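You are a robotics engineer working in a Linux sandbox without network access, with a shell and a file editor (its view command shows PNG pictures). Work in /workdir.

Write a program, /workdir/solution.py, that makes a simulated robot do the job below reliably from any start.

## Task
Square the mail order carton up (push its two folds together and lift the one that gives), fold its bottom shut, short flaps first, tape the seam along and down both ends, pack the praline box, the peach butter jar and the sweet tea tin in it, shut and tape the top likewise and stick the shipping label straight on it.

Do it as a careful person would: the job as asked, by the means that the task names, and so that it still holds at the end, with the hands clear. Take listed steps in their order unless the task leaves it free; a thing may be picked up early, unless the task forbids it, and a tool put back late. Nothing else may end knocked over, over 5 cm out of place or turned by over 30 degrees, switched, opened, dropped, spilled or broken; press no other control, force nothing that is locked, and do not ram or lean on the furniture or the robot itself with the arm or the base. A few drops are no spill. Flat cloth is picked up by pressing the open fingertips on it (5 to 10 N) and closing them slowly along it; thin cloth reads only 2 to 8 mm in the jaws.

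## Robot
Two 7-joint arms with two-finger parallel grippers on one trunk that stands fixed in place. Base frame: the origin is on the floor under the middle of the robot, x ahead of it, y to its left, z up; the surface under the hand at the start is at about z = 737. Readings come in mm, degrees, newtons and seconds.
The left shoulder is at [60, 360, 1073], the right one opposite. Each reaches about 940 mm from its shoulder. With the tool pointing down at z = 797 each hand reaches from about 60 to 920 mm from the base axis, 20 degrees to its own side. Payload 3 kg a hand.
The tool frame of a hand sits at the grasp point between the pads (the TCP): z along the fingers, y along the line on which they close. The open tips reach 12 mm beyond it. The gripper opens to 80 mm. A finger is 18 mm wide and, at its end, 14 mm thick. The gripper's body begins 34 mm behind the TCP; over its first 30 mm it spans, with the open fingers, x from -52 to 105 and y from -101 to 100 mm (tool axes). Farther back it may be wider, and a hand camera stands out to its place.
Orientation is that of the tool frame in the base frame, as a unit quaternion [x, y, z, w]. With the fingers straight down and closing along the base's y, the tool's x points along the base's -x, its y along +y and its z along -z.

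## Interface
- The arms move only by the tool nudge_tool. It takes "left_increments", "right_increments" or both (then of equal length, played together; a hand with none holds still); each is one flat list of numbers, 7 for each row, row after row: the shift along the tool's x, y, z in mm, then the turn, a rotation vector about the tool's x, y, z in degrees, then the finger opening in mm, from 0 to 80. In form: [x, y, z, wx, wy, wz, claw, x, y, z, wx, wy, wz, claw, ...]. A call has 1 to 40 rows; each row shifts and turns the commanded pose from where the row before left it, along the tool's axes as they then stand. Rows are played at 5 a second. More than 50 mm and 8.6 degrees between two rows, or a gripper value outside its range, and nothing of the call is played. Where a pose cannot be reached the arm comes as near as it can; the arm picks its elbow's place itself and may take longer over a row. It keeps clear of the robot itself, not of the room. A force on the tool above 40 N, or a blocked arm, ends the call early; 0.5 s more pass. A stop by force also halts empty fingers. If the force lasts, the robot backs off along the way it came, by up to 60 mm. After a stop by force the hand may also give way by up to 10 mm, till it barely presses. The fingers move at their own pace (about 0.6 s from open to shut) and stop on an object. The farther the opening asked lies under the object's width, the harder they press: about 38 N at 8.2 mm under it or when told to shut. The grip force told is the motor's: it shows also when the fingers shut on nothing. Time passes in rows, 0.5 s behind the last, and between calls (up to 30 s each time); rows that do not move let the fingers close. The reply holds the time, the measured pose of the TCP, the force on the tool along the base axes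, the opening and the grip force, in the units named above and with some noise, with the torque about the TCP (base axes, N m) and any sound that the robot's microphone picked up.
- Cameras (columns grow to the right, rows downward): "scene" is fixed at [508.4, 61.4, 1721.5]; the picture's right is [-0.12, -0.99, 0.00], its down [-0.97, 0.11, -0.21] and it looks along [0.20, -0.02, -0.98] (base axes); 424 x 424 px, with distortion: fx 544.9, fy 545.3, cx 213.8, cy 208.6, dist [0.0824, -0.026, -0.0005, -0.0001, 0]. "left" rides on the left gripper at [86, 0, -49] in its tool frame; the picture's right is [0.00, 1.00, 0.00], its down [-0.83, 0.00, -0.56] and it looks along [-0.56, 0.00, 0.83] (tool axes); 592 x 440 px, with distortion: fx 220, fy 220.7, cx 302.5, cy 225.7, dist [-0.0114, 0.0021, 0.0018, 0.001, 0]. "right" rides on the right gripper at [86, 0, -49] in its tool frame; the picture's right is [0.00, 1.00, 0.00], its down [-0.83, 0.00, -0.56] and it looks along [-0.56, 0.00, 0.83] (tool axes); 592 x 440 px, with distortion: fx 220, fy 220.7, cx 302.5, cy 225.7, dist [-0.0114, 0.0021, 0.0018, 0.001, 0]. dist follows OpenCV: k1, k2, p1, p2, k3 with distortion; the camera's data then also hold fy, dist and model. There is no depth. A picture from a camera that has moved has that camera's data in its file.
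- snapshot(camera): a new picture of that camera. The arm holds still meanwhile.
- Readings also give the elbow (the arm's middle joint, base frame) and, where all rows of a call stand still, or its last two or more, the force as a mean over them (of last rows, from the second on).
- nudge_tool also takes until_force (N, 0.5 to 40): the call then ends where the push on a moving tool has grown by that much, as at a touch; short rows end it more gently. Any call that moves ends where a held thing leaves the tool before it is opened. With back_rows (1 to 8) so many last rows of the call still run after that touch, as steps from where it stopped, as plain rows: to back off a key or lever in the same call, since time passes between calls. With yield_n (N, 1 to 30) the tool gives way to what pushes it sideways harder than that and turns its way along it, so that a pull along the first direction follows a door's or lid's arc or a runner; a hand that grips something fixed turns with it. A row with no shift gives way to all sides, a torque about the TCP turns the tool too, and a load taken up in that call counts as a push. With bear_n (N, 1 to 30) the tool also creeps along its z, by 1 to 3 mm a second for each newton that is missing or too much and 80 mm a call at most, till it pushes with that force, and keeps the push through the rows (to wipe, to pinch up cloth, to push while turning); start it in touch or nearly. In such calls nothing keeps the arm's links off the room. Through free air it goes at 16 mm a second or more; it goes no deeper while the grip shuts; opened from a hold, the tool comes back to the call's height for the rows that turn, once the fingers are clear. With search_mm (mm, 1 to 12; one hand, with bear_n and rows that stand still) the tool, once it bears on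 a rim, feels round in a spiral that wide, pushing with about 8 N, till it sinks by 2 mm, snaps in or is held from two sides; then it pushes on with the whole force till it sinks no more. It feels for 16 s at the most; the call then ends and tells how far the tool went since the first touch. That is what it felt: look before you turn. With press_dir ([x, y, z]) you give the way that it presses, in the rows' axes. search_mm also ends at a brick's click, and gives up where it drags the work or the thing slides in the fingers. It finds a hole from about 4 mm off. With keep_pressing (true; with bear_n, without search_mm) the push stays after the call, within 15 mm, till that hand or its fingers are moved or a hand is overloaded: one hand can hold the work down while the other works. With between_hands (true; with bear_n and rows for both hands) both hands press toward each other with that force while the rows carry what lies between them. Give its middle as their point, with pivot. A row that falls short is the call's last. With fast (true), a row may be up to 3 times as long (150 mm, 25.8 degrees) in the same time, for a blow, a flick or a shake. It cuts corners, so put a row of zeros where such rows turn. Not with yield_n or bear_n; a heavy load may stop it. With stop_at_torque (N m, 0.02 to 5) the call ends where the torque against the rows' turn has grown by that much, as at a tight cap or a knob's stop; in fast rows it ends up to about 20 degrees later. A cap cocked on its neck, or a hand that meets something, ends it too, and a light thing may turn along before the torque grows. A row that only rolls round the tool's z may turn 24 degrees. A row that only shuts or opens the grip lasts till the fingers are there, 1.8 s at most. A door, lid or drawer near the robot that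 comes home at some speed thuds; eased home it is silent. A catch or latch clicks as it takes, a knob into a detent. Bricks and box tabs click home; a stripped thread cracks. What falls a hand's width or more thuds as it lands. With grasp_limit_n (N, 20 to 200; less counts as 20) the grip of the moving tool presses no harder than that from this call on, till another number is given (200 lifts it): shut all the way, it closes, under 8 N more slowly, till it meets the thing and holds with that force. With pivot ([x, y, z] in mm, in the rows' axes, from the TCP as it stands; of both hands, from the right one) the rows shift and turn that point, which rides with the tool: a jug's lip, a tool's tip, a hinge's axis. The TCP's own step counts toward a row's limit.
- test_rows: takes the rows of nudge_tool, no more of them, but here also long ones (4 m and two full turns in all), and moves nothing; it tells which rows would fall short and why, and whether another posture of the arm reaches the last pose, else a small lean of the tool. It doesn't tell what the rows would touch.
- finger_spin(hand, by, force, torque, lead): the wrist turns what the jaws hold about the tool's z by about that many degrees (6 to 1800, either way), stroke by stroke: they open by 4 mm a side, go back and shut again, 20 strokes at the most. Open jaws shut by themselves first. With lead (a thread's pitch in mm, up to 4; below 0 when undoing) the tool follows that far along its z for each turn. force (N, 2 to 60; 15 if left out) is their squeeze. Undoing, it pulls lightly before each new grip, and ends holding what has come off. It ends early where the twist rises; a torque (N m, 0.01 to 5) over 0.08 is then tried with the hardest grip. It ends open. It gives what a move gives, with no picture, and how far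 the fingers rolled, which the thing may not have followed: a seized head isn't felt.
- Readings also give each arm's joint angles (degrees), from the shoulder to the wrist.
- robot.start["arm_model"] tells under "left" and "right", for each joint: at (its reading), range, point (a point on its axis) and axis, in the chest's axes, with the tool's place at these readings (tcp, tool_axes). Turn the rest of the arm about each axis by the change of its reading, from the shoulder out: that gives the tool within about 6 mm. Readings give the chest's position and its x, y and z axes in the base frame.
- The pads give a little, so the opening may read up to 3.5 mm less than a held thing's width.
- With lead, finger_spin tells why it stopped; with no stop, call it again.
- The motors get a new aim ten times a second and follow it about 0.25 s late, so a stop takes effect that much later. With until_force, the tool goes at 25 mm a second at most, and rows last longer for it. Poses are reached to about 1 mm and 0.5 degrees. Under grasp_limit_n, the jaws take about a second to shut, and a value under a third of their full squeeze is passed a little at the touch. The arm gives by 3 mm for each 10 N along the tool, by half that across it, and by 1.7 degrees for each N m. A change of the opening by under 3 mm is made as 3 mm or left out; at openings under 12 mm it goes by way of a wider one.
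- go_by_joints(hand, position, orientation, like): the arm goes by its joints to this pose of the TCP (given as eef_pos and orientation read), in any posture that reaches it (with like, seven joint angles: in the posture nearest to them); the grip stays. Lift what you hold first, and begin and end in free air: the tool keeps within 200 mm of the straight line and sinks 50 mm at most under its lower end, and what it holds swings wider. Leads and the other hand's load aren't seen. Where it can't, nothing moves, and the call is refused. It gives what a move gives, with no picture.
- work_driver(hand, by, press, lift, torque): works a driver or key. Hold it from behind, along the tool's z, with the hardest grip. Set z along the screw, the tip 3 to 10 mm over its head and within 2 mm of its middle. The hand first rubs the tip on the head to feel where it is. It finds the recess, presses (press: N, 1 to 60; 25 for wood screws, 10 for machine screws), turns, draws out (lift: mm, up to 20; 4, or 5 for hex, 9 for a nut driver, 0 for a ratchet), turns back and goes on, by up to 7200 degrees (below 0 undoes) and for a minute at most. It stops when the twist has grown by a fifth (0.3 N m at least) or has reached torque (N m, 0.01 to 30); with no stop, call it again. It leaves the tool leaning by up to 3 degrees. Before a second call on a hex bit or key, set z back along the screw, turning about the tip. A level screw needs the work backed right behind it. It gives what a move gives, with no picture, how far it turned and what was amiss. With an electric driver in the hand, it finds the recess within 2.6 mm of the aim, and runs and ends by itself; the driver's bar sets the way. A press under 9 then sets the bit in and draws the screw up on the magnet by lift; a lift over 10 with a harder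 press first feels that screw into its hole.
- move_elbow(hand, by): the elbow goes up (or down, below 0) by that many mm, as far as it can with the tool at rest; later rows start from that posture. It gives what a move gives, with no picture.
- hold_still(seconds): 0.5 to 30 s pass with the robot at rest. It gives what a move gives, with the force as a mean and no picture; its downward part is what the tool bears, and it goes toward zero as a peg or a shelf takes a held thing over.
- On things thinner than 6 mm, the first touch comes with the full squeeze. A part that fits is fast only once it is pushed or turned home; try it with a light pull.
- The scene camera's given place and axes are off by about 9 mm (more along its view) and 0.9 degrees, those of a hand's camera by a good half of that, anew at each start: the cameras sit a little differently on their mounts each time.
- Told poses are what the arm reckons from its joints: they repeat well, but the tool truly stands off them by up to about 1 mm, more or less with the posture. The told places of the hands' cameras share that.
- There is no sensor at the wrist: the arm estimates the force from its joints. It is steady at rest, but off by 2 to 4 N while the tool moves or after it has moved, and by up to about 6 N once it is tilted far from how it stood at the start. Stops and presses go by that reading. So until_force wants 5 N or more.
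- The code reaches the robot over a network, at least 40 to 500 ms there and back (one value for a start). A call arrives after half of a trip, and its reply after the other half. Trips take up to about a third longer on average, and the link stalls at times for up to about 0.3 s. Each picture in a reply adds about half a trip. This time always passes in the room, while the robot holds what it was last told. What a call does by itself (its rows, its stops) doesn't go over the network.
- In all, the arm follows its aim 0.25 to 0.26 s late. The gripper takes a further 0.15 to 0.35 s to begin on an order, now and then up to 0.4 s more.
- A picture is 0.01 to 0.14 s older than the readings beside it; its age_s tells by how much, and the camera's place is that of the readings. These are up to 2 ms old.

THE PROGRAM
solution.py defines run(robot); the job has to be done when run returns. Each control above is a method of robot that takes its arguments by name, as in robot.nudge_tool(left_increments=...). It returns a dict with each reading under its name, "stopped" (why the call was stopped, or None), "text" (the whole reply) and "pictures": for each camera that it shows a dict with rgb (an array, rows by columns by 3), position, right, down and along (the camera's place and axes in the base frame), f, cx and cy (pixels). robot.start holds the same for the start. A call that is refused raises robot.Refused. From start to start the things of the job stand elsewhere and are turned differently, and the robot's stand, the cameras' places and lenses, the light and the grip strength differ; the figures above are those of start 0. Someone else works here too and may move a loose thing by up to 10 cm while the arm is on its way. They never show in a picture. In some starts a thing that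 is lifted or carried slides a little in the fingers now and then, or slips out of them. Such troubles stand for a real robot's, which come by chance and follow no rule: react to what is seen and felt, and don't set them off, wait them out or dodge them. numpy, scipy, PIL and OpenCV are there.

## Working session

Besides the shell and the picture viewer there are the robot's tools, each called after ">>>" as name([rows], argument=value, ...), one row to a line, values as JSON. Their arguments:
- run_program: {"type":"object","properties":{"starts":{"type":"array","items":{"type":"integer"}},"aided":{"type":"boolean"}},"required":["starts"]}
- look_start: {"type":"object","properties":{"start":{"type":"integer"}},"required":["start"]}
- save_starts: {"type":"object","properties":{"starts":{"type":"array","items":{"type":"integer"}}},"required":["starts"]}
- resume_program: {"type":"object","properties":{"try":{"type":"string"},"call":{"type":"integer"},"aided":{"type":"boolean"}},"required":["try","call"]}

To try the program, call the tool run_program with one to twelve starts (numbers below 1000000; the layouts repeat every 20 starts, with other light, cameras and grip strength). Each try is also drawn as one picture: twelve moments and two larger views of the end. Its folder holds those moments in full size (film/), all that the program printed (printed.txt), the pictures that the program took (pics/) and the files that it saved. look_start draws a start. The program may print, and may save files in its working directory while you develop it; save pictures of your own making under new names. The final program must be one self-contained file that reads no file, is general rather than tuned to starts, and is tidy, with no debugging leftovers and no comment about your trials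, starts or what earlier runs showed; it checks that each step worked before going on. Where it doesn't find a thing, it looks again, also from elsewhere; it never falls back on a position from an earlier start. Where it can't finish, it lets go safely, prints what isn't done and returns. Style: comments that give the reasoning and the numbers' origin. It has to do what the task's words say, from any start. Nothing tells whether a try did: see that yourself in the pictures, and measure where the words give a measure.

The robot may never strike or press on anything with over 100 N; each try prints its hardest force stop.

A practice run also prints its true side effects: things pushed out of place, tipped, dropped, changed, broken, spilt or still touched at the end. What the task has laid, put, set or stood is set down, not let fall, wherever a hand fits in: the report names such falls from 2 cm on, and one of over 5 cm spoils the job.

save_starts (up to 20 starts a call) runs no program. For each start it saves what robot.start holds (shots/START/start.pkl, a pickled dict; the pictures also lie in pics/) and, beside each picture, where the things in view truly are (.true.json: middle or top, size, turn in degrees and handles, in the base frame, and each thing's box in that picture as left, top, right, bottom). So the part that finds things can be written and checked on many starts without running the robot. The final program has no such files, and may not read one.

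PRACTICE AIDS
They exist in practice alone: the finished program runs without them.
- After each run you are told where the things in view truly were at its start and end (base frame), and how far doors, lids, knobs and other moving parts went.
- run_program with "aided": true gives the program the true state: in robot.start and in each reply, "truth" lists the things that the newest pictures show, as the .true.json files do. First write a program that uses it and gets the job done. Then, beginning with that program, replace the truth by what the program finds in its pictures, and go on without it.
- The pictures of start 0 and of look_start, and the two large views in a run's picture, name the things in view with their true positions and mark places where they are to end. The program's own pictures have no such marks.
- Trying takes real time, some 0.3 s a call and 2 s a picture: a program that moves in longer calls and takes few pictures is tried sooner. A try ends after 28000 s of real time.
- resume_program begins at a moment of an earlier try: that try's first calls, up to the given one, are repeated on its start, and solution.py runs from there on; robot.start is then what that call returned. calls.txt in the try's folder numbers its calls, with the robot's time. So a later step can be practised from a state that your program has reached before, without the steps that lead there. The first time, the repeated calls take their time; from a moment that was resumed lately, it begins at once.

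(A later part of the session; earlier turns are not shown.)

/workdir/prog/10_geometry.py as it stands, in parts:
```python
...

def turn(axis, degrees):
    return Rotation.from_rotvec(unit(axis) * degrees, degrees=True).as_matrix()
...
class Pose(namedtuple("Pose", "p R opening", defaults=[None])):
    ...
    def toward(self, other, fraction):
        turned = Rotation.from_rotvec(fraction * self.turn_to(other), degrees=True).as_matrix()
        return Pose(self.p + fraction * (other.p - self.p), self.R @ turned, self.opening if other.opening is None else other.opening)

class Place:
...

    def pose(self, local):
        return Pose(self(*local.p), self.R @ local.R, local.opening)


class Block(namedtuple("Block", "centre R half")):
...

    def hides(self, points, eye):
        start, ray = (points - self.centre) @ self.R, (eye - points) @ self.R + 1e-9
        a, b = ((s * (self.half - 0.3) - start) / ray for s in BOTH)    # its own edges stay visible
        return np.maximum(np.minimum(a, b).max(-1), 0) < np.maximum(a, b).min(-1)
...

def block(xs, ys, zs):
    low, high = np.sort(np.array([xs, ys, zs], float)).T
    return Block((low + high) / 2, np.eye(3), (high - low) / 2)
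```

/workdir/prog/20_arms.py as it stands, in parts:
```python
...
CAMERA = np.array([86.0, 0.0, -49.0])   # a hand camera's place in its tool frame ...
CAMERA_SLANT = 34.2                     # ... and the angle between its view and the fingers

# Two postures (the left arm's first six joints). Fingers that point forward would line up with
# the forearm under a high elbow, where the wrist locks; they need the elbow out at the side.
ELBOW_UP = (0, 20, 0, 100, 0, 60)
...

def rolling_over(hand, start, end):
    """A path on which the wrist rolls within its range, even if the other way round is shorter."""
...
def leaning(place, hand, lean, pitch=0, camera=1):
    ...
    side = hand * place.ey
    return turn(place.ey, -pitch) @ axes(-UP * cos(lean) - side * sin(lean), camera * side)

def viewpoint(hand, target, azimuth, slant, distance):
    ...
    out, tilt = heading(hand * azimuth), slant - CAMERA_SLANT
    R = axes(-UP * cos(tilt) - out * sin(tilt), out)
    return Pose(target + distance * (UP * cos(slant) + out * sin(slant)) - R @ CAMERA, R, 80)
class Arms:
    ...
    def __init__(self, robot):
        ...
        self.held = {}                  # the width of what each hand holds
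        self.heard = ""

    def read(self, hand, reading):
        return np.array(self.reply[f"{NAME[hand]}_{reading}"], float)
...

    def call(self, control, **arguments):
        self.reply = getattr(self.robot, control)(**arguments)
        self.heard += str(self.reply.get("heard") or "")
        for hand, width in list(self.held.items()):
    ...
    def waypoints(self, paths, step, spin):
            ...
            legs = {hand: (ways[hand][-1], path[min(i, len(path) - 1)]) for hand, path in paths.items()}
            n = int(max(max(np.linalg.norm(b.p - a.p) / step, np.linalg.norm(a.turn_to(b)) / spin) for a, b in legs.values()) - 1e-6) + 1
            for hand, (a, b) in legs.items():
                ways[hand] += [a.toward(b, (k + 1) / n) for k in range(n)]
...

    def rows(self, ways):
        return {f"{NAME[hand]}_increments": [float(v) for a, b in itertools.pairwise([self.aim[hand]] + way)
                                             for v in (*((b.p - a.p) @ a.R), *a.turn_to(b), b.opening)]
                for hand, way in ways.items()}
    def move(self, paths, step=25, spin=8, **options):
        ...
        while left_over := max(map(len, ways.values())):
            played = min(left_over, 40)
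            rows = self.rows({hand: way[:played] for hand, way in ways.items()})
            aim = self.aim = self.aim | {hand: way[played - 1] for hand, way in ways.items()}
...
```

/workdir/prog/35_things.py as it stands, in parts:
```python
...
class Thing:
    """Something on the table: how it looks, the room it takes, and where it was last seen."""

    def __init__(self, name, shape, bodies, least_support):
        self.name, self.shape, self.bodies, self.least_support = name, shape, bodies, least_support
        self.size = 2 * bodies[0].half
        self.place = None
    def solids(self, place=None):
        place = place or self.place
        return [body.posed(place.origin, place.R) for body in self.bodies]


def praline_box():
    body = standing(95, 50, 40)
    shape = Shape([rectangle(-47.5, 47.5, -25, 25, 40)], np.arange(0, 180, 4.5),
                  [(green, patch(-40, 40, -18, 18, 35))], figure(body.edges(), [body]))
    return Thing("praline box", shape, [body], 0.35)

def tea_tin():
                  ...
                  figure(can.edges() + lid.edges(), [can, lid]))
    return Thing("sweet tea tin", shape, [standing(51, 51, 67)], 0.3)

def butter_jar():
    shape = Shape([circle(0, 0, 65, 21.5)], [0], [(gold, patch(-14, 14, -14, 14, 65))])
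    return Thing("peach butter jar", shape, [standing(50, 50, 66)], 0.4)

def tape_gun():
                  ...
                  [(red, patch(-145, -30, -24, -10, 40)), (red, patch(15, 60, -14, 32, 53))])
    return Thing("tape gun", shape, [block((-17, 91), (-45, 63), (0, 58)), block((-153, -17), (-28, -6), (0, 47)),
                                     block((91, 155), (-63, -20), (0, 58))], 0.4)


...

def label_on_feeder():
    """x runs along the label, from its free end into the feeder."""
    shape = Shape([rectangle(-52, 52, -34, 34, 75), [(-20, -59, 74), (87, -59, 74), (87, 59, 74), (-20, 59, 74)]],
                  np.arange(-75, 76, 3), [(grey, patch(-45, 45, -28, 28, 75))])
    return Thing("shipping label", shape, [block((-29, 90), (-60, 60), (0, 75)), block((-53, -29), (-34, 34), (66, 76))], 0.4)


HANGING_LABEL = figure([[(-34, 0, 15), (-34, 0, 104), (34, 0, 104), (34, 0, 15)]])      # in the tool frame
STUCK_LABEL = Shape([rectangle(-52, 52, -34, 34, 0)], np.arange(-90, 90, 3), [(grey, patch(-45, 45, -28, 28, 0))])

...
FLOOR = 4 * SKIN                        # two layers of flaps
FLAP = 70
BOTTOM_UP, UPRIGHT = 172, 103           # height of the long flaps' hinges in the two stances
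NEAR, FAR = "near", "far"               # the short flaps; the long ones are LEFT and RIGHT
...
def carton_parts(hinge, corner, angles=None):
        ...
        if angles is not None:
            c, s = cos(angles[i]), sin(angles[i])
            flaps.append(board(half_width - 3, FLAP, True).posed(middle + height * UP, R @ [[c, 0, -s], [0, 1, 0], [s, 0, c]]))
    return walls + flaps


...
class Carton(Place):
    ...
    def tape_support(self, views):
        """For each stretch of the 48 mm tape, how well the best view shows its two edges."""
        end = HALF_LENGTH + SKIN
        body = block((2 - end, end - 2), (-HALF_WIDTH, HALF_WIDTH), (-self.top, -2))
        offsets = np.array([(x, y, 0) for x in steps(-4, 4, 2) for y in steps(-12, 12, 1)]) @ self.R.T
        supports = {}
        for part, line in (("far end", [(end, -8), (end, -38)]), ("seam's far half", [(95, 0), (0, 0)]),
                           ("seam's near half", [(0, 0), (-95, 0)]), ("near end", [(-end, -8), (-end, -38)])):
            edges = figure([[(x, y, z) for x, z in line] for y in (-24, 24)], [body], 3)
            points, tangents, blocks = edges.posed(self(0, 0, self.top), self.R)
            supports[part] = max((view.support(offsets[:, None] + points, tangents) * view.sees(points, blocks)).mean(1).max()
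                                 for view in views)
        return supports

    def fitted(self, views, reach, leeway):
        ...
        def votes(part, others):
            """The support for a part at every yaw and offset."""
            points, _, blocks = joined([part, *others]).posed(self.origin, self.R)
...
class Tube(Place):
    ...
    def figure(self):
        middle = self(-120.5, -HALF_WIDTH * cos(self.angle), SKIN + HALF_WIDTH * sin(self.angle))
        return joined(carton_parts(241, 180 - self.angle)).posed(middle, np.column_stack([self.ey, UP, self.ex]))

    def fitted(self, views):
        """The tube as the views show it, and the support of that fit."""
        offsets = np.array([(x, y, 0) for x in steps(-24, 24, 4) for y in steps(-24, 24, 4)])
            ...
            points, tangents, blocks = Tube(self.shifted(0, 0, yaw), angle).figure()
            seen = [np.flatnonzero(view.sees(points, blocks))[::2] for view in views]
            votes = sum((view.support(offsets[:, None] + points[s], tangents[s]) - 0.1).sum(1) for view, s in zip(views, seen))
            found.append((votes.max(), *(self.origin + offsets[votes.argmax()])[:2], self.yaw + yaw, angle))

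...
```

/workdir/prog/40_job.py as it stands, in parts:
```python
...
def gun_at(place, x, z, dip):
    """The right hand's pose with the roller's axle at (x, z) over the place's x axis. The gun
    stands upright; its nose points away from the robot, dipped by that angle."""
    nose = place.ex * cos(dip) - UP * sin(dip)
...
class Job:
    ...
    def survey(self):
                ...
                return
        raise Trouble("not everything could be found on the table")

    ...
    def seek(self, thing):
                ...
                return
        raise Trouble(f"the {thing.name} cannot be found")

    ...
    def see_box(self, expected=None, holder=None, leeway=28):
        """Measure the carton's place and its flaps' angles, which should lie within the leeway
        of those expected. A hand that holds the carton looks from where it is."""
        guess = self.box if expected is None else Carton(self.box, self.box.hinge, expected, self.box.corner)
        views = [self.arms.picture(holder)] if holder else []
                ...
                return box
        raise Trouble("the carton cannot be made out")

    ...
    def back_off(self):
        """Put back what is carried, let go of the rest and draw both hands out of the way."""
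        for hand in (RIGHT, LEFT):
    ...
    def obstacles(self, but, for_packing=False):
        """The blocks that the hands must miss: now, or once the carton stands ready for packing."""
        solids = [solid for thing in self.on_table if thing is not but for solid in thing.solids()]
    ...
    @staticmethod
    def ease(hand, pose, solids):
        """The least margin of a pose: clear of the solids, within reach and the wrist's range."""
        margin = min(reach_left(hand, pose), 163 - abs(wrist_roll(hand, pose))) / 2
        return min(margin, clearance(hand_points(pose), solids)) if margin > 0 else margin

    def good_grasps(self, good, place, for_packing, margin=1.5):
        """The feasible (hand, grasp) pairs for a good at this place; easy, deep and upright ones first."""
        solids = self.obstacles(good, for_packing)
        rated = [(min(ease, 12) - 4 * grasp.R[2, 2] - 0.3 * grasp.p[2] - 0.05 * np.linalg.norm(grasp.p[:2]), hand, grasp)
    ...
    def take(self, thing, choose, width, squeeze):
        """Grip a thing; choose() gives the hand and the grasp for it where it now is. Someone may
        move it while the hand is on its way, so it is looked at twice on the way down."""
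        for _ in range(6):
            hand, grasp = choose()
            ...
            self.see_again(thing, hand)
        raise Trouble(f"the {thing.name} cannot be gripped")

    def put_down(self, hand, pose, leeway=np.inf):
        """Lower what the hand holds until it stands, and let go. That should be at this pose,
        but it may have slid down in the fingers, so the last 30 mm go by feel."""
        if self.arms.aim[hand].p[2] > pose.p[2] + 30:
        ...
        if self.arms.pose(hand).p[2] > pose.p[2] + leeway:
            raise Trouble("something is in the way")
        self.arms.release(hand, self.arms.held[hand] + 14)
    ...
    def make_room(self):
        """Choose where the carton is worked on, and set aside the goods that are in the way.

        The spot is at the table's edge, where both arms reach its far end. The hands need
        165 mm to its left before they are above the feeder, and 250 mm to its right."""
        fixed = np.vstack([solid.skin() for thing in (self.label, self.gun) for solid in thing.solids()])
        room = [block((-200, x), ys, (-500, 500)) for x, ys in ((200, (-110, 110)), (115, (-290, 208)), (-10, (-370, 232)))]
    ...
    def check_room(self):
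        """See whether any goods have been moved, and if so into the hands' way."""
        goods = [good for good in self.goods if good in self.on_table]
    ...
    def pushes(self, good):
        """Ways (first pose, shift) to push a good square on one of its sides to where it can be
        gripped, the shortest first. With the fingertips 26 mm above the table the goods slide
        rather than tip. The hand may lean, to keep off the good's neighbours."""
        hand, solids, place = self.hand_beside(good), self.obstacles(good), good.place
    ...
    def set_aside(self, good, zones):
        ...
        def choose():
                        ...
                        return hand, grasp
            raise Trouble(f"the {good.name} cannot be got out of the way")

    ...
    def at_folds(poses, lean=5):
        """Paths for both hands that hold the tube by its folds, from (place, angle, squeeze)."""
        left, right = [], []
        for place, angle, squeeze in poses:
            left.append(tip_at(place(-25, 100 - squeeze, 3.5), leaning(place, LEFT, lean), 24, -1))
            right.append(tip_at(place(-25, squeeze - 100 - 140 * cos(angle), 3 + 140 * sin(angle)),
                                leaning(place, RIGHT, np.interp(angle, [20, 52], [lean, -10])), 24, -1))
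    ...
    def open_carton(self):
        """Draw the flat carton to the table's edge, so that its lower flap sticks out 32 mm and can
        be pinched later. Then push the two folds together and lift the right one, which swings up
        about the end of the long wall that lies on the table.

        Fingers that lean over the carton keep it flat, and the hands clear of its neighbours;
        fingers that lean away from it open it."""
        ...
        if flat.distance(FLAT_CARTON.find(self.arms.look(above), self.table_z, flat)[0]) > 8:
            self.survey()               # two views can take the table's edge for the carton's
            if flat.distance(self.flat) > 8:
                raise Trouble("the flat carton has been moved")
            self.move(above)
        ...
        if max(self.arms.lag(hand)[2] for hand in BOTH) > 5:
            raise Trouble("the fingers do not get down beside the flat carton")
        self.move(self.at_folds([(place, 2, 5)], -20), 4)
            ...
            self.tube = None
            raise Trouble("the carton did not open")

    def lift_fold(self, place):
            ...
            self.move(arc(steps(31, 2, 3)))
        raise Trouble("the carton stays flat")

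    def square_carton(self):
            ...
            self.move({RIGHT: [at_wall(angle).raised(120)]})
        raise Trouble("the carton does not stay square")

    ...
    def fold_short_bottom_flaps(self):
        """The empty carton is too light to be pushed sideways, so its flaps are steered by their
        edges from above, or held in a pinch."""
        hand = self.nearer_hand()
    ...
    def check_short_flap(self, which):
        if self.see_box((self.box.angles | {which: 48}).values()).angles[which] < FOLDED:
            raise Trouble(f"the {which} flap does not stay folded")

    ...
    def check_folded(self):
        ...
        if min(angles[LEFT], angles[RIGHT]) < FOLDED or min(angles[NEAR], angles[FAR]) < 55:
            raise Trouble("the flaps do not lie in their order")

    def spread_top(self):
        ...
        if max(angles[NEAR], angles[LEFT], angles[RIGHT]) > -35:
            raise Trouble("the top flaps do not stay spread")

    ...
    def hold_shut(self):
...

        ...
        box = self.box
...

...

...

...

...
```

```bash
cd /workdir && cat prog/30_vision.py; for f in prog/[0-9]*.py; do echo $f $(awk 'length>120' $f | wc -l); done; python -c "import black" ; python -m pyflakes --version; python -V
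```

```text
# ======================================================================================
# Pictures: camera model, self-calibration, and how well a picture supports an outline
# ======================================================================================

MOVED_BY = 112                          # others may move a thing by 100 mm; a little is added


def hull_corners(xs, ys, zs):
    return np.array(list(itertools.product(xs, ys, zs)), float)


class View:
    """One picture of a hand camera, with the hand's own fingers masked out."""

    def __init__(self, picture, hand, tool, mount):
        self.rgb, self.hand, self.tool = np.ascontiguousarray(picture["rgb"], np.uint8), hand, tool
        self.told_position = np.array(picture["position"], float)
        self.told_axes = np.column_stack([picture[k] for k in ("right", "down", "along")])
        self.focal = np.array([picture["f"], picture.get("fy", picture["f"])])
        self.middle = np.array([picture["cx"], picture["cy"]])
        self.dist = picture.get("dist", np.zeros(5))
        self.set_mount(mount)
        self.prepare()

    def set_mount(self, mount):
        """mount: the camera's true offset from its told pose, a shift and a turn in its axes."""
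        self.position = self.told_position + self.told_axes @ mount[:3]
        self.axes = self.told_axes @ Rotation.from_rotvec(mount[3:], degrees=True).as_matrix()

    def pixels(self, points):
        d = (points - self.position) @ self.axes
        depth = np.maximum(d[..., 2], 1e-3)
        x, y = np.clip(d[..., 0] / depth, -2.5, 2.5), np.clip(d[..., 1] / depth, -2.5, 2.5)
        k1, k2, p1, p2, k3 = self.dist
        r = x * x + y * y
        bent = [x * k + 2 * p1 * x * y + p2 * (r + 2 * x * x),
                y * k + p1 * (r + 2 * y * y) + 2 * p2 * x * y]
        return np.stack(bent, -1) * self.focal + self.middle

    def prepare(self):
        """Make the mask of free pixels and the edge fields.

        An edge field holds the gradient's direction as a doubled angle, with a length that
        saturates at 1. An outline then scores about 1 on a true edge of either polarity,
        however faint, and about 0 on clutter. The wide field serves to search, the narrow
        one to refine."""
        self.free = np.ones(self.rgb.shape[:2], np.float32)
        half = self.tool.opening / 2
        parts = [hull_corners((-22, 22), (-70, 70), (-34, -32))]
        for s in BOTH:
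            parts.append(np.vstack([hull_corners((-11, 11), (s * (half - 2), s * (half + 17)), [14]),
                                    hull_corners((-13, 13), (s * (half - 2), s * (half + 29)), [-30])]))
        for part in parts:
            outline = np.int32(self.pixels(self.tool.p + part @ self.tool.R.T))
            cv2.fillConvexPoly(self.free, cv2.convexHull(outline), 0)
        # Card and table differ more in hue than in brightness, so colour counts double.
        lab = cv2.cvtColor(self.rgb.astype(np.float32) / 255, cv2.COLOR_RGB2Lab) * np.float32([1, 2, 2])
        lab = cv2.GaussianBlur(lab, (0, 0), 0.8)
        gx, gy = (cv2.Scharr(lab, -1, i, 1 - i, scale=1 / 32) for i in (1, 0))
        doubled = np.dstack([(gy * gy - gx * gx).sum(2), -(2 * gx * gy).sum(2)]) * self.free[..., None]
        energy = (gx * gx + gy * gy).sum(2)
        grain = 1.0 + 3 * np.percentile(energy, 25)
        self.wide = cv2.GaussianBlur(doubled / (energy + grain)[..., None], (0, 0), 1.0)
        self.narrow = doubled / (cv2.dilate(energy, np.ones((3, 3))) + grain)[..., None]

    def sample(self, image, points):
        """The image's values where these points show; zero outside the picture."""
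        return self.sample_pixels(image, self.pixels(points))

    @staticmethod
    def sample_pixels(image, uv):
        rows = np.float32(uv).reshape(-1, uv.shape[-2], 2)
        return cv2.remap(image, rows, None, cv2.INTER_LINEAR).reshape(uv.shape[:-1] + image.shape[2:])

    def support(self, points, tangents, narrow=False):
        """How much the picture shows an edge along each tangent at each point (-1 to 1)."""
        uv = self.pixels(points)
        du, dv = np.moveaxis(self.pixels(points + tangents) - uv, -1, 0)
        field = self.sample_pixels(self.narrow if narrow else self.wide, uv)
        return (field[..., 0] * (du * du - dv * dv) + field[..., 1] * 2 * du * dv) / (du * du + dv * dv + 1e-9)

    def sees(self, points, blocks=()):
        """Which points lie in the picture, hidden neither by the fingers nor by the blocks."""
        seen = self.sample(self.free, points) > 0.99
        for solid in blocks:
            seen &= ~solid.hides(points, self.position)
        return seen

    def tint(self, colour):
        """The mask of the pixels that have this colour."""
        hue, saturation, value = cv2.split(cv2.cvtColor(self.rgb.astype(np.float32) / 255, cv2.COLOR_RGB2HSV))
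        return np.float32(colour(hue, saturation, value)) * self.free


# Colours by hue (degrees), saturation and value. Table and card lie near hue 33.
def green(h, s, v):
    return (h > 110) & (h < 190) & (s > 0.15)


def red(h, s, v):
    return (abs(wrap(h)) < 14) & (s > 0.3)


def gold(h, s, v):
    return (h > 41) & (h < 70) & (s > 0.4)


def grey(h, s, v):
    return s < 0.2


def wood(h, s, v):
    return (h > 22) & (h < 48) & (s > 0.15) & (v > 0.4)


def table_grid(xs, ys, z):
    x, y = np.meshgrid(xs, ys)
    return np.stack([x, y, np.full_like(x, z)], -1)


def landmarks(view, table_z):
    """SIFT points of the picture laid flat on the table, where level things look the same
    from every side. Gives their rays (camera axes), descriptors, angles and sizes."""
    span = np.arange(-450, 450, 1.25)
    grid = table_grid(700 + span, 0.6 * view.position[1] + span, table_z)
    flat = cv2.cvtColor(view.sample(view.rgb, grid), cv2.COLOR_RGB2GRAY)
    mask = np.uint8(view.sample(cv2.erode(view.free, np.ones((15, 15)), borderValue=0), grid))
    keys, descriptors = cv2.SIFT_create(contrastThreshold=0.02, enable_precise_upscale=True).detectAndCompute(flat, mask)
    if len(keys) < 2:
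        return None
    points = grid[0, 0] + 1.25 * np.array([[*k.pt, 0] for k in keys])
    return (unit((points - view.position) @ view.axes), descriptors,
            np.array([k.angle for k in keys]), np.array([k.size for k in keys]))


def ray_miss(a, b, rays_a, rays_b):
    """By how many pixels paired rays of two views miss each other, and how far out they pass."""
    da, db, base = rays_a @ a.axes.T, rays_b @ b.axes.T, b.position - a.position
    normal = np.cross(da, db)
    square = (normal * normal).sum(1) + 1e-12
    far_a, far_b = ((np.cross(base, d) * normal).sum(1) / square for d in (db, da))
    return a.focal[0] * (normal @ base) / np.sqrt(square) / np.hypot(far_a, far_b), np.minimum(far_a, far_b)


def calibrate(views, table_z):
    """Find how the hand cameras really sit on their mounts (they are off by about 5 mm and
    0.5 degrees): so that the rays to the same landmark meet. Gives the mounts, or None."""
    spread = np.tile([5, 5, 5, 0.5, 0.5, 0.5], 2)
    marked = [(view, marks) for view in views if (marks := landmarks(view, table_z))]
    pairs = []
    for (a, (rays_a, keys_a, angles_a, sizes)), (b, (rays_b, keys_b, angles_b, _)) in itertools.combinations(marked, 2):
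        matches = [(m.queryIdx, m.trainIdx) for m, second in cv2.BFMatcher().knnMatch(keys_a, keys_b, k=2)
                   if m.distance < 0.8 * second.distance]
        i, j = np.array(matches, int).reshape(-1, 2).T
        miss, distance = ray_miss(a, b, rays_a[i], rays_b[j])
        good = (abs(miss) < 12) & (distance > 120) & (abs(wrap(angles_a[i] - angles_b[j])) < 25)
        pairs.append((a, b, rays_a[i[good]], rays_b[j[good]], 1 / np.hypot(1, sizes[i[good]] / 6)))

    def misses(x):
        for view in views:
            view.set_mount(x[:6] if view.hand == LEFT else x[6:])
        return np.concatenate([0.2 * x / spread] + [ray_miss(*pair)[0] * weight for *pair, weight in pairs])

    x = np.zeros(12)
    for pixels in (3, 1, 0.3):
        x = least_squares(misses, x, loss="cauchy", f_scale=pixels, x_scale=spread).x
    agreeing = np.sum(abs(misses(x)) < 0.6)
    for view in views:
        view.prepare()
    return {LEFT: x[:6], RIGHT: x[6:]} if agreeing > 120 else None


class Figure(namedtuple("Figure", "points tangents blocks")):
    """Points along the edges of a thing, the edges' directions, and the blocks that hide them."""

    def posed(self, origin, R):
        return Figure(origin + self.points @ R.T, self.tangents @ R.T, [b.posed(origin, R) for b in self.blocks])


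def figure(lines, blocks=(), spacing=4):
    points, tangents = [], []
    for line in lines:
        for a, b in itertools.pairwise(np.array(line, float)):
            n = max(1, round(np.linalg.norm(b - a) / spacing))
            points += [a + (i + 0.5) / n * (b - a) for i in range(n)]
            tangents += [unit(b - a)] * n
    return Figure(np.array(points), np.array(tangents), list(blocks))


def joined(parts):
    points, tangents, blocks = zip(*parts)
    return Figure(np.vstack(points), np.vstack(tangents), sum(blocks, []))


def rectangle(x0, x1, y0, y1, z):
    return [(x0, y0, z), (x1, y0, z), (x1, y1, z), (x0, y1, z), (x0, y0, z)]


def circle(x, y, z, radius):
    return [(x + radius * cos(a), y + radius * sin(a), z) for a in steps(0, 360, 250 / radius)]


def refine(views, model, start, stride):
    """Adjust the parameters of model(parameters) -> Figure until its edges lie on those of
    the pictures. Gives the parameters and the edges' mean support."""
    x = np.array(start, float)
    for narrow, scale in ((False, 1.0), (True, 0.4)):
        points, _, blocks = model(x)
        seen = [view.sees(points, blocks) for view in views]
        count = sum(map(np.sum, seen)) + 5

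        def cost(parameters):
            p, t, _ = model(parameters)
            return -sum(view.support(p, t, narrow) @ s for view, s in zip(views, seen)) / count

        simplex = np.vstack([x, x + scale * np.diag(stride)])
        fit = minimize(cost, x, method="Nelder-Mead", options=dict(initial_simplex=simplex, xatol=0.05, fatol=1))
        x = fit.x
    return x, -fit.fun


class Shape:
    """The look of a rigid thing that rests on the table, in its own frame.

    outline: polylines of its top, about at one height; whole: the figure with all its edges;
    tints: (colour, points) for points that show in that colour from most sides."""

    def __init__(self, outline, yaws, tints=(), whole=None):
        self.top, self.whole = figure(outline, spacing=2.5), whole or figure(outline)
        self.yaws, self.tints = yaws, tints

    def search(self, views, table_z, near):
        """Correlate the outline, at every turn, with the pictures' edges laid onto the plane of
        the top (only edges at that height agree between views), and likewise the colours."""
        cell = 2.5
        if near is None:
            xs, ys, allowed = np.arange(440, 1080, cell), np.arange(-780, 700, cell), True
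        else:
            span = MOVED_BY + np.linalg.norm(self.top.points[:, :2], axis=1).max()
            xs, ys = (middle + np.arange(-span, span, cell) for middle in near.origin[:2])
            allowed = np.hypot(xs - near.origin[0], ys[:, None] - near.origin[1]) < MOVED_BY

        def mean_over_views(z, read):
            grid = table_grid(xs, ys, table_z + z)
            weights = [view.sample(view.free, grid) * np.minimum(1, (400 / np.linalg.norm(grid - view.position, axis=2)) ** 4)
                       for view in views]
            return np.float32(sum(read(view, grid) * w for view, w in zip(views, weights)) / (sum(weights) + 0.1 * len(views)))

        def correlate(image, points, weights):
            reach = int(abs(points[:, :2]).max() / cell) + 1
            kernel = np.zeros((2 * reach + 1, 2 * reach + 1), np.float32)
            column, row = np.int32(np.round(points[:, :2] / cell) + reach).T
            np.add.at(kernel, (row, column), weights / len(points))
            return cv2.filter2D(image, -1, kernel, borderType=cv2.BORDER_CONSTANT)

        ways = np.array([heading(a) for a in (0, 45, 90, 135)])[:, None, None]
        along = mean_over_views(np.median(self.top.points[:, 2]), lambda view, grid: view.support(grid, ways))
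        tints = [(mean_over_views(points[0][2], lambda view, grid: view.sample(view.tint(colour), grid)), np.array(points))
                 for colour, points in self.tints]
        found = []
        for yaw in self.yaws:
            R = turn(UP, yaw)
            points, (tx, ty, _) = self.top.points @ R.T, R @ self.top.tangents.T
            score = (correlate(along[0] - along[2], points, tx * tx - ty * ty)
                     + correlate(along[1] - along[3], points, 2 * tx * ty)) / 2
            for image, spots in tints:
                score += 0.5 * correlate(image, spots @ R.T, 1 / len(tints))
            row, column = np.unravel_index((score * allowed).argmax(), score.shape)
            found.append((score[row, column], xs[column], ys[row], yaw))
        return max(found)[1:]

    def find(self, views, table_z, near=None, free_height=False):
        """Where the thing is, on the whole table or near its last place, and how well it matches."""
        def place(x):
            return Place([x[0], x[1], x[3] if free_height else table_z], x[2])

        starts = [self.search(views, table_z, near)] + ([(*near.origin[:2], near.yaw)] if near else [])
        x, support = max((refine(views, lambda x: self.whole.posed(place(x).origin, place(x).R),
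                                 [*start, table_z][:3 + free_height], [2, 2, 1.5, 3][:3 + free_height])
                          for start in starts), key=lambda fit: fit[1])
        return place(x), support
prog/10_geometry.py 2
prog/20_arms.py 1
prog/30_vision.py 4
prog/35_things.py 5
prog/40_job.py 40
prog/90_run.py 0
Python 3.13.15Traceback (most recent call last):
  File "<string>", line 1, in <module>
    import black
ModuleNotFoundError: No module named 'black'
python3.13: No module named pyflakes
```

```bash
cd /workdir && export OMP_NUM_THREADS=1 && rm -rf tmp/prog_069 && cp -r prog tmp/prog_069 && python tools/build.py && MG=3 python tools/mock2.py | grep -v '| $' | cut -c1-120; mkdir -p tmp/base && for i in $(seq 0 19); do cp tmp/m$i/trace.pkl tmp/base/$i.pkl; done
sed -i 's/2 \* (spot.yaw + 6 - 0.07 \* y)/-abs(spot.yaw+15)*9/' solution.py && MG=3 python tools/mock2.py 2 13 11 | cut -c1-330; python tools/build.py
cat > tools/same.py <<'E'
"""compare mock traces with tmp/base"""
import pickle,numpy as np
for i in range(20):
    a,b=(pickle.load(open(p,'rb')) for p in(f'/workdir/tmp/base/{i}.pkl',f'/workdir/tmp/m{i}/trace.pkl'))
    for h in a:
        bad=next(((x[0],y[0]) for x,y in zip(a[h],b[h]) if any(np.abs(np.array(u,float)-np.array(v,float)).max()>1e-3 for u,v in zip(x[1:],y[1:]))),None)
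        if bad or len(a[h])!=len(b[h]): print(i,h,len(a[h]),len(b[h]),bad)
print('compared')
E
python tools/same.py
```

```text
L0 spot [663, -20] t813  | HIT turn_over:1731 left shipping label -1
L9 spot [613, -46] t812  | HIT turn_over:1731 left shipping label -0
L15 spot [707, -24] t794  | HIT turn_over:1731 left shipping label -0
L2 spot [667, 8] t815  | lim crease_short_flap:1417 r q7; lim fold_long_bottom_flaps:1464 l q5; lim see_box:1014 l q6; SHORT see_box:1014 left 8mm 2d q[82,29,-79,110,-164,-33,36]; SHORT hold_shut:1591 left 205mm 146d q[92,95,-110,114,101,138,119]; lim hold_shut:1591 l q7
L13 spot [666, -4] t795  | lim crease_short_flap:1417 r q7; lim fold_long_bottom_flaps:1464 l q5; lim see_box:1014 l q6; SHORT see_box:1014 left 10mm 3d q[82,30,-78,109,-164,-33,37]; SHORT hold_shut:1591 left 234mm 148d q[100,77,-100,112,85,124,119]; lim hold_shut:1591 l q7
L11 spot [658, -15] t814  | lim crease_short_flap:1417 r q7; lim fold_long_bottom_flaps:1465 l q5; lim see_box:1014 l q6; SHORT see_box:1014 left 11mm 3d q[85,30,-79,110,-164,-33,39]; SHORT hold_shut:1591 left 171mm 146d q[97,87,-108,116,99,126,119]; lim hold_shut:1591 l q7
2 left 1534 1534 ('take:1129', 'take:1129')
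2 right 2171 2161 ('set_aside:1279', 'set_aside:1279')
2 both 2892 2877 ('take:1129', 'take:1129')
11 left 1505 1530 ('set_aside:1279', 'set_aside:1279')
11 right 2184 2171 ('set_aside:1279', 'set_aside:1279')
11 both 2879 2875 ('set_aside:1279', 'set_aside:1279')
13 left 1693 1467 ('set_aside:1279', 'set_aside:1279')
13 right 1969 2191 ('set_aside:1279', 'set_aside:1279')
13 both 2841 2818 ('set_aside:1279', 'set_aside:1279')
compared
```

```bash
cd /workdir && cat > tmp/j1.py <<'E'


# ======================================================================================
# The job
# ======================================================================================

TABLE_HEIGHT = 737                      # as told; the survey measures it
TABLE_CELLS = np.arange(0, 1500, 4.0), np.arange(-1500, 1500, 4.0)      # x and y of the table's map
GENTLE, FIRM, HARDEST = 20, 30, 200     # grip limits: the least there is, enough for a flap, and none

# The gun is held at the front end of its handle, near its centre of mass, or it would droop.
# Pitched by 15 degrees, the palm clears the roll.
GUN_GRIP = Pose(np.array([-33.0, -17.0, 23.0]), axes(slanting(heading(0), 15), heading(180)), 44)


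def gun_at(place, x, z, dip):
    """The right hand's pose with the roller's axle at (x, z) over the place's x axis. The gun
    stands upright; its nose points away from the robot, dipped by that angle."""
    nose = place.ex * cos(dip) - UP * sin(dip)
    R = np.column_stack([nose, np.cross(-place.ey, nose), -place.ey])
    return Pose(place(x, 0, z) - R @ (ROLLER - GUN_GRIP.p), R @ GUN_GRIP.R)


class Job:
    """What is known of the table, and the steps. A step that cannot confirm its result raises Trouble."""

    def __init__(self, robot):
        self.arms = Arms(robot)
        self.move = self.arms.move
        self.praline, self.jar, self.tin = self.goods = praline_box(), butter_jar(), tea_tin()
        self.gun, self.label = tape_gun(), label_on_feeder()
        self.on_table = [self.label, self.gun, *self.goods]
        self.table_z = TABLE_HEIGHT
        self.bare = None                # over TABLE_CELLS: where the survey saw bare table
        self.edge = None                # the table's front edge
        self.spot = None                # where the carton is worked on
        self.flat = self.tube = self.box = None     # the carton: flat, opened, standing
        self.gun_home = None            # where the gun belongs
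        self.taken_from = {}            # for each hand, the pose at which it took what it carries

    # ---------------------------------------------------------------------------------
    # Looking
    # ---------------------------------------------------------------------------------

    def survey(self):
        """Look at each half of the table from five sides, calibrate the cameras and find
        everything. If something does not show, look again from further left, then further right."""
        sides = (180, 25, 430), (205, 52, 340), (140, 35, 300), (45, 38, 290), (90, 15, 320)
        for shift in (0, 100, -100):
            halves = {LEFT: [665, shift + 180, TABLE_HEIGHT + 20], RIGHT: [665, shift - 300, TABLE_HEIGHT + 20]}
            views = []
            for side in sides:
                views += self.arms.look({hand: viewpoint(hand, halves[hand], *side) for hand in BOTH})
            mounts = calibrate(views, TABLE_HEIGHT)
            if mounts is None:
                continue
            self.arms.mounts = mounts
            # The feeder and the gun have the longest sharp outlines, so they tell the table's height.
            self.table_z = np.mean([thing.shape.find(views, TABLE_HEIGHT + 3, free_height=True)[0].origin[2]
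                                    for thing in (self.label, self.gun)])
            self.flat, flat_support = FLAT_CARTON.find(views, self.table_z)
            self.edge, edge_support = TABLE_EDGE.find(views, self.table_z)
            found = [self.locate(thing, views) for thing in self.on_table]
            if all(found) and flat_support > 0.25 and edge_support > 0.4:
                self.map_table(views)
                return
        raise Trouble("not everything could be found on the table")

    def map_table(self, views):
        """Goods may be set where two views show wood, and in the gaps (up to 23 cells, a good's
        length) that the goods themselves leave in it."""
        cells = table_grid(*TABLE_CELLS, self.table_z)
        bare = np.uint8(sum(view.sample(view.tint(wood), cells) for view in views) > 1.5)
        by_goods = np.any([np.linalg.norm(cells - good.place.origin, axis=2) < 100 for good in self.goods], axis=0)
        self.bare = bare | (cv2.morphologyEx(bare, cv2.MORPH_CLOSE, np.ones((23, 23))) & by_goods)

    def locate(self, thing, views, near=None):
        """Update a thing's place from these views; tells whether they show it."""
        place, support = thing.shape.find(views, self.table_z, near)
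        if support <= thing.least_support:
            return False
        if thing.place and thing in self.goods:
            # Of its like sides the same one stays ahead, so that a planned grasp holds good.
            period = {self.praline: 180, self.tin: 90, self.jar: 1e-3}[thing]
            place = Place(place.origin, thing.place.yaw + wrap(place.yaw - thing.place.yaw, period))
        thing.place = place
        return True

    def hand_beside(self, thing):
        return LEFT if thing.place.origin[1] > self.spot.origin[1] else RIGHT

    def see_again(self, thing, hand):
        """Look for a thing from where the hand is, and failing that from elsewhere."""
        if not self.locate(thing, self.arms.look({hand: []}), thing.place):
            self.seek(thing)

    def seek(self, thing):
        """Find a thing that is no longer where it was, from three sides and from further and further away."""
        hand = self.hand_beside(thing)
        target = np.minimum(thing.place.origin, [700, np.inf, np.inf])      # keeps the viewpoints within reach
        for distance in (400, 500):
            views = []
            for azimuth in (170, 130, 90):
                views += self.arms.look({hand: viewpoint(hand, target, azimuth, 30, distance)})
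            if self.locate(thing, views):
                return
        raise Trouble(f"the {thing.name} cannot be found")

    def watching(self, hand, azimuth=105):
        """The pose from which a hand sees the whole carton; it is clear of every flap."""
        place, height = (self.box, self.box.hinge - 30) if self.box else (self.spot, 100)
        return viewpoint(hand, place(0, 0, height), azimuth, 42, 360)

    def parked(self, hand):
        """Where a hand leaves the room over the carton to the other one."""
        return self.watching(hand).moved(hand * 90 * self.spot.ey - 50 * self.spot.ex)

    def see_box(self, expected=None, holder=None, leeway=28):
        """Measure the carton's place and its flaps' angles, which should lie within the leeway
        of those expected. A hand that holds the carton looks from where it is. If the fit is
        poor, more views are added and the search widens: first in angle, then in place."""
        guess = self.box if expected is None else Carton(self.box, self.box.hinge, expected, self.box.corner)
        views = [self.arms.picture(holder)] if holder else []
        for azimuth, reach, swing, enough in ((105, 20, leeway, 0.28), (130, 48, 90, 0.28), (80, 120, leeway, 0.23)):
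            views += self.arms.look({hand: self.watching(hand, azimuth) for hand in BOTH if hand != holder})
            box, support = guess.fitted(views, reach, swing)
            if support > enough:
                self.box = box
                return box
        raise Trouble("the carton cannot be made out")

    def see_tube(self, hands=BOTH):
        """Measure the lying carton's place and how far it is open, which shows at its near end."""
        views = []
        for azimuth in (135, 100):
            end = self.tube(-40, -20, 50)
            views += self.arms.look({hand: viewpoint(hand, end, azimuth, 48, 380) for hand in hands})
            tube, support = self.tube.fitted(views)
            if support > 0.2:
                self.tube = tube
                return tube
        raise Trouble("the carton cannot be made out")

    # ---------------------------------------------------------------------------------
    # After a mishap
    # ---------------------------------------------------------------------------------

    def back_off(self):
        """Put back what is carried, let go of the rest and draw both hands out of the way."""
        for hand in (RIGHT, LEFT):      # the gun leaves while the left hand still pins the carton
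            self.arms.resync()
            if hand in self.arms.held and hand in self.taken_from:
                origin = self.taken_from[hand]
                self.travel(hand, origin, 16)
                self.put_down(hand, origin)
            self.taken_from.pop(hand, None)
            self.arms.release(hand, min(80, self.arms.pose(hand).opening + 14))
            if self.arms.aim[hand].p[2] < self.table_z + 280:
                with contextlib.suppress(Unreachable):
                    self.move({hand: self.arms.aim[hand].backed(38)}, 10)       # out from between the flaps
                self.move({hand: self.over(self.arms.aim[hand])}, 16)
        if self.spot:
            for hand in BOTH:
                self.travel(hand, self.parked(hand), 25)

    def recover(self):
        """Free the hands and see anew where the things are."""
        self.back_off()
        if self.box:
            self.see_box(leeway=90)
        elif self.tube:
            self.see_tube()
        elif self.spot:
            self.survey()
        if self.gun_home:
            self.seek(self.gun)
        if self.spot:
            self.check_room()

    # ---------------------------------------------------------------------------------
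    # Picking things up
    # ---------------------------------------------------------------------------------

    def obstacles(self, but, for_packing=False):
        """The blocks that the hands must miss: now, or once the carton stands ready for packing."""
        solids = [solid for thing in self.on_table if thing is not but for solid in thing.solids()]
        carton = Carton(self.box or self.spot, UPRIGHT, SPREAD) if for_packing else self.box or self.tube
        if carton:
            points = carton.local(carton.figure().points)
            solids.append(block(*zip(points.min(0), points.max(0))).posed(carton.origin, carton.R))
        return solids

    def grasps(self, good, for_packing):
        """Grasps in a good's own frame, by (offset from its middle, depth under its top, pitch).

        For packing it is held by its very top, since the palm is wider than the carton and
        stays above the rim. The low praline box only gets down to the floor when it is held
        off-centre and hangs at a slant. For setting aside, any grasp that finds room will do."""
        if good is self.praline:
            styles = [(-29, -1, 23)]
            if not for_packing:
                styles += itertools.product((0, -20, 20, -35, 35), (8, -5), (0, 20, -20))
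        else:
            styles = [(0, 4, 0)] if for_packing else list(itertools.product([0], (8, 0), range(-42, 43, 14)))
        for yaw in range(0, 360, {self.praline: 180, self.tin: 90, self.jar: 30}[good]):
            x = heading(yaw)
            for offset, depth, pitch in styles:
                yield Pose(offset * x + (good.size[2] - depth) * UP, axes(slanting(x, pitch), x), good.width + 15)

    def good_grasps(self, good, place, for_packing, margin=1.5):
        """The feasible (hand, grasp) pairs for a good at this place; the margin covers the error
        of that place. Roomy (up to 12 mm), upright, deep and central grasps come first."""
        solids, rated = self.obstacles(good, for_packing), []
        for hand, grasp in itertools.product(BOTH, self.grasps(good, for_packing)):
            across_carton = hand * self.spot.local(place.origin)[1] < -160
            if not across_carton and (room := ease(hand, place.pose(grasp), solids)) > margin:
                merit = min(room, 12) - 4 * grasp.R[2, 2] - 0.3 * grasp.p[2] - 0.05 * np.linalg.norm(grasp.p[:2])
                rated.append((merit, hand, grasp))
        return [(hand, grasp) for _, hand, grasp in sorted(rated, key=lambda r: -r[0])]

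    def over(self, pose):
        """The pose at travelling height, at least 60 mm above the carton as it now lies or stands."""
        return pose.raised(max(0, self.table_z + (300 if self.box else 220) - pose.p[2]))

    def travel(self, hand, pose, step=36):
        """Bring a hand over a pose. If its wrist would lock on the way, it goes by the joints,
        and 100 mm higher, because such a move may sink by 50 mm and swings the load."""
        way = rolling_over(hand, self.over(self.arms.aim[hand]), self.over(pose))
        if not self.arms.reaches(hand, way):
            with contextlib.suppress(Unreachable):
                self.move({hand: way[0].raised(100)}, step)
            self.arms.go_by_joints(hand, way[-1].raised(100), ELBOW_UP)
            way = way[-1]
        self.move({hand: way}, step, 6 if hand in self.arms.held else 8)

    def can_fetch(self, hand, pose, onward):
        way = rolling_over(hand, self.over(self.arms.aim[hand]), self.over(pose))
        return self.arms.reaches(hand, [*way, pose, *onward])

    def take(self, thing, choose, force):
        """Grip a thing; choose() gives the hand and the grasp for it where it now is. Someone may
        move it while the hand is on its way, so it is looked at twice on the way down. A shift
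        of over 8 mm, the open fingers' play, calls for a new choice."""
        for _ in range(6):
            hand, grasp = choose()
            pose = thing.place.pose(grasp)
            self.travel(hand, pose)
            for height in (120, 35):
                self.move({hand: pose.raised(height)}, 20)
                found = self.locate(thing, self.arms.look({hand: []}), thing.place)
                planned, pose = pose, thing.place.pose(grasp)
                if not found or np.linalg.norm(pose.p - planned.p) > 8:
                    break
            else:
                blocked = self.move({hand: [pose.raised(30), pose]}, 5, until_force=TOUCH)
                if not blocked and self.arms.grip(hand, force, thing.width - 6, thing.width + 6):
                    self.taken_from[hand] = pose.opened(0)
                    return hand, grasp
                self.arms.release(hand, grasp.opening)
            self.move({hand: self.over(planned)}, 25)
            self.see_again(thing, hand)
        raise Trouble(f"the {thing.name} cannot be gripped")

    def put_down(self, hand, pose, leeway=np.inf):
        """Lower what the hand holds until it stands, and let go. That should be at this pose,
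        but it may have slid down in the fingers, so the last 30 mm go by feel."""
        if self.arms.aim[hand].p[2] > pose.p[2] + 30:
            self.move({hand: pose.raised(30).opened(0)}, 15)
        self.move({hand: pose.raised(-1).opened(0)}, 4, until_force=TOUCH)
        if self.arms.pose(hand).p[2] > pose.p[2] + leeway:
            raise Trouble("something is in the way")
        self.arms.release(hand, self.arms.held[hand] + 14)      # as wide as there is room in the carton
        del self.taken_from[hand]
        self.move({hand: self.arms.aim[hand].raised(40)}, 10)

    def pinch_flap(self, hand):
        if not self.arms.grip(hand, FIRM, 1.5, 6):              # one layer of the 3.5 mm board
            raise Trouble(f"the flap is not in the {NAME[hand]} hand's fingers")

    # ---------------------------------------------------------------------------------
    # Making room
    # ---------------------------------------------------------------------------------

    def make_room(self):
        """Choose where the carton is worked on, and set aside the goods that are in the way.

        The carton stands flush with the table's edge, where the arms best reach its far end,
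        and between the robot's middle and its own first place. The feeder and the gun have to
        stay where they are, so the spot gives way to them."""
        fixed = np.vstack([solid.skin() for thing in (self.label, self.gun) for solid in thing.solids()])
        # What the turning carton, the palms beside it and their cameras sweep through.
        room = [block((-200, far), ys, (-500, 500))
                for far, ys in ((200, (-110, 110)), (115, (-290, 208)), (-10, (-370, 232)))]

        def drawback(spot):
            y = spot.origin[1]
            margins = (clearance(spot.local(fixed), room),
                       # The gun reaches the far wall even if the carton creeps by 22 mm.
                       reach_left(RIGHT, gun_at(spot, 130, 200, 86)) - 22,
                       # A seam over 6 degrees to the right of the line from the robot locks the left wrist.
                       2 * (spot.yaw + 6 - 0.07 * y))
            detour = abs(y - 0.4 * self.flat.origin[1]) + 3 * abs(spot.yaw - self.edge.yaw)
            return detour - 5 * np.minimum(margins, 0).sum()

        spots = (self.edge.shifted(HALF_LENGTH + 3, y, yaw) for y in steps(-600, 600, 5) for yaw in range(0, -15, -2))
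        self.spot = min(spots, key=drawback)
        self.clear_spot()

    def check_room(self):
        """See whether any goods have been moved, and if so into the hands' way."""
        goods = [good for good in self.goods if good in self.on_table]
        if not goods:
            return
        views = self.arms.look({hand: viewpoint(hand, self.spot(0, hand * 290, 30), 150, 22, 380) for hand in BOTH})
        for good in goods:
            if not self.locate(good, views, good.place):
                self.seek(good)
            if self.box and self.box.hinge == UPRIGHT and self.box.contains(good.place):
                self.on_table.remove(good)
        self.clear_spot(margin=-4)      # so that mere scatter of the measurement moves nothing

    def clear_spot(self, margin=0):
        """Set aside each good that the coming steps would hit, or that could not be packed from
        where it is. What is swept: (frame, x range, y range, least height above the table)."""
        swept = [(self.spot, (-140, 200), (-130, 135), 0),      # the carton while it is turned
                 (self.spot, (-145, 100), (-292, 212), 48),     # the palms beside it
                 (self.spot, (-66, -18), (-372, 234), 48),      # the cameras
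                 (self.gun.place, (-85, 10), (-128, 94), 0)]    # the palm over the gun
        if not self.box:
            swept.append((self.spot, (-140, 115), (-280, 135), 0))      # the carton while it is squared
        if not self.tube:
            for fraction in np.linspace(0, 1, 4):
                place = self.flat.toward(self.spot.shifted(-17, -70), fraction)
                swept += [(place, (-122, 122), (-172, 172), 0),         # the flat carton on its way to the spot
                          (place, (-55, 5), (-200, 200), 0),            # the fingers at its folds
                          (place, (-130, 80), (-200, 200), 48)]         # and the palms over them
        zones = [block(xs, ys, (lowest or -100, 500)).posed(place.origin, place.R) for place, xs, ys, lowest in swept]
        for good in (self.tin, self.jar, self.praline):         # tall ones first: they keep the palm off low ones
            if good in self.on_table and not (good.gap(zones) > margin
                                              and self.good_grasps(good, good.place, True, 5 + margin / 2)):
                self.set_aside(good, zones)

    def on_bare_table(self, good, place):
        """Whether a good would stand on bare table there, with 12 mm to spare all round."""
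        length, width, _ = good.size / 2 + 12
        foot = place.origin + patch(-length, length, -width, width, 0) @ place.R.T
        bare = self.bare[TABLE_CELLS[1].searchsorted(foot[:, 1]), TABLE_CELLS[0].searchsorted(foot[:, 0])]
        return bare.mean() > 0.97 and self.edge.local(foot)[:, 0].min() > 0

    def free_places(self, good, zones):
        """Places on bare table from which a good can be packed later, the nearest first. An open
        finger needs 22 mm beside it, and the carton may end up 12 mm off the spot."""
        others = self.obstacles(good)
        places = [Place(self.spot(x, y, 0), good.place.yaw + spun)
                  for x in steps(-65, 160, 15) for y in steps(-600, 600, 15) for spun in (0, 30, -30, 60, -60)]
        for place in sorted(places, key=lambda p: p.distance(good.place) + abs(p.yaw - good.place.yaw)):
            if (clearance(place.origin[None], zones + others) > 25 and self.on_bare_table(good, place)
                    and good.gap(zones, place) > 5 and good.gap(others, place) > 22
                    and self.good_grasps(good, place, True, 12)):
                yield place

    def pushes(self, good):
        """Ways (first pose, shift) to push a good square on one of its sides to where it can be
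        gripped, the shortest first. With the fingertips 26 mm above the table the goods slide
        rather than tip. The fingers come down 6 mm from it, and may lean to miss its neighbours."""
        hand, solids, place = self.hand_beside(good), self.obstacles(good), good.place
        for distance, side in itertools.product(range(30, 160, 20), range(4)):
            way = heading(place.yaw + 90 * side)
            goal = Place(place.origin + distance * way, place.yaw)
            if not (self.on_bare_table(good, goal) and self.good_grasps(good, goal, False, 5)
                    and all(good.gap(solids, place.toward(goal, f)) > 0 for f in (0.5, 1))):
                continue
            for spun, lean, tilt in itertools.product((0, 180, 90, 270), (0, 15, 30), (0, 15, -15)):
                R = turn(way, tilt) @ turn(np.cross(UP, way), lean) @ axes(-UP, turn(UP, spun) @ way)
                inside = tip_at(place(0, 0, 26), R, 0 if spun % 180 else 20)
                fingers = hand_points(inside)[len(HAND_BODY):] - place.origin
                front = (fingers[fingers[:, 2] < good.size[2]] @ way).max()
                start = inside.moved(-(good.size[side % 2] / 2 + front + 6) * way)
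                body = start.p + HAND_BODY @ R.T
                if (clearance(body, good.solids()) > 3 and body[:, 2].min() > self.table_z + 10
                        and all(ease(hand, start.moved(f * distance * way), solids) > 2 for f in (0, 0.5, 1))):
                    yield start, (distance + 6) * way

    def push_free(self, good):
        """Push a good that is hemmed in out from between its neighbours, if that can be done."""
        hand = self.hand_beside(good)
        for start, shift in self.pushes(good):
            if self.can_fetch(hand, start, [start.moved(shift)]):
                self.travel(hand, start)
                self.move({hand: start.raised(50)}, 20)
                self.move({hand: [start, start.moved(shift)]}, 5, until_force=TOUCH + 2)    # 2 N slide it
                self.move({hand: self.over(self.arms.aim[hand])}, 15)
                self.arms.release(hand, 80)
                good.place = Place(good.place.origin + shift, good.place.yaw)
                self.see_again(good, hand)
                return

    def set_aside(self, good, zones):
        """Carry a good to the nearest place outside the zones, and see that it stands there."""
        goal, solids = None, self.obstacles(good)
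        if not self.good_grasps(good, good.place, False):
            self.push_free(good)

        def choose():
            nonlocal goal
            # The blocks are about 2 mm larger than the hand and the things; at a pinch that is used up.
            grasps = self.good_grasps(good, good.place, False) or self.good_grasps(good, good.place, False, -2)
            for goal in self.free_places(good, zones) if grasps else ():
                for hand, grasp in grasps:
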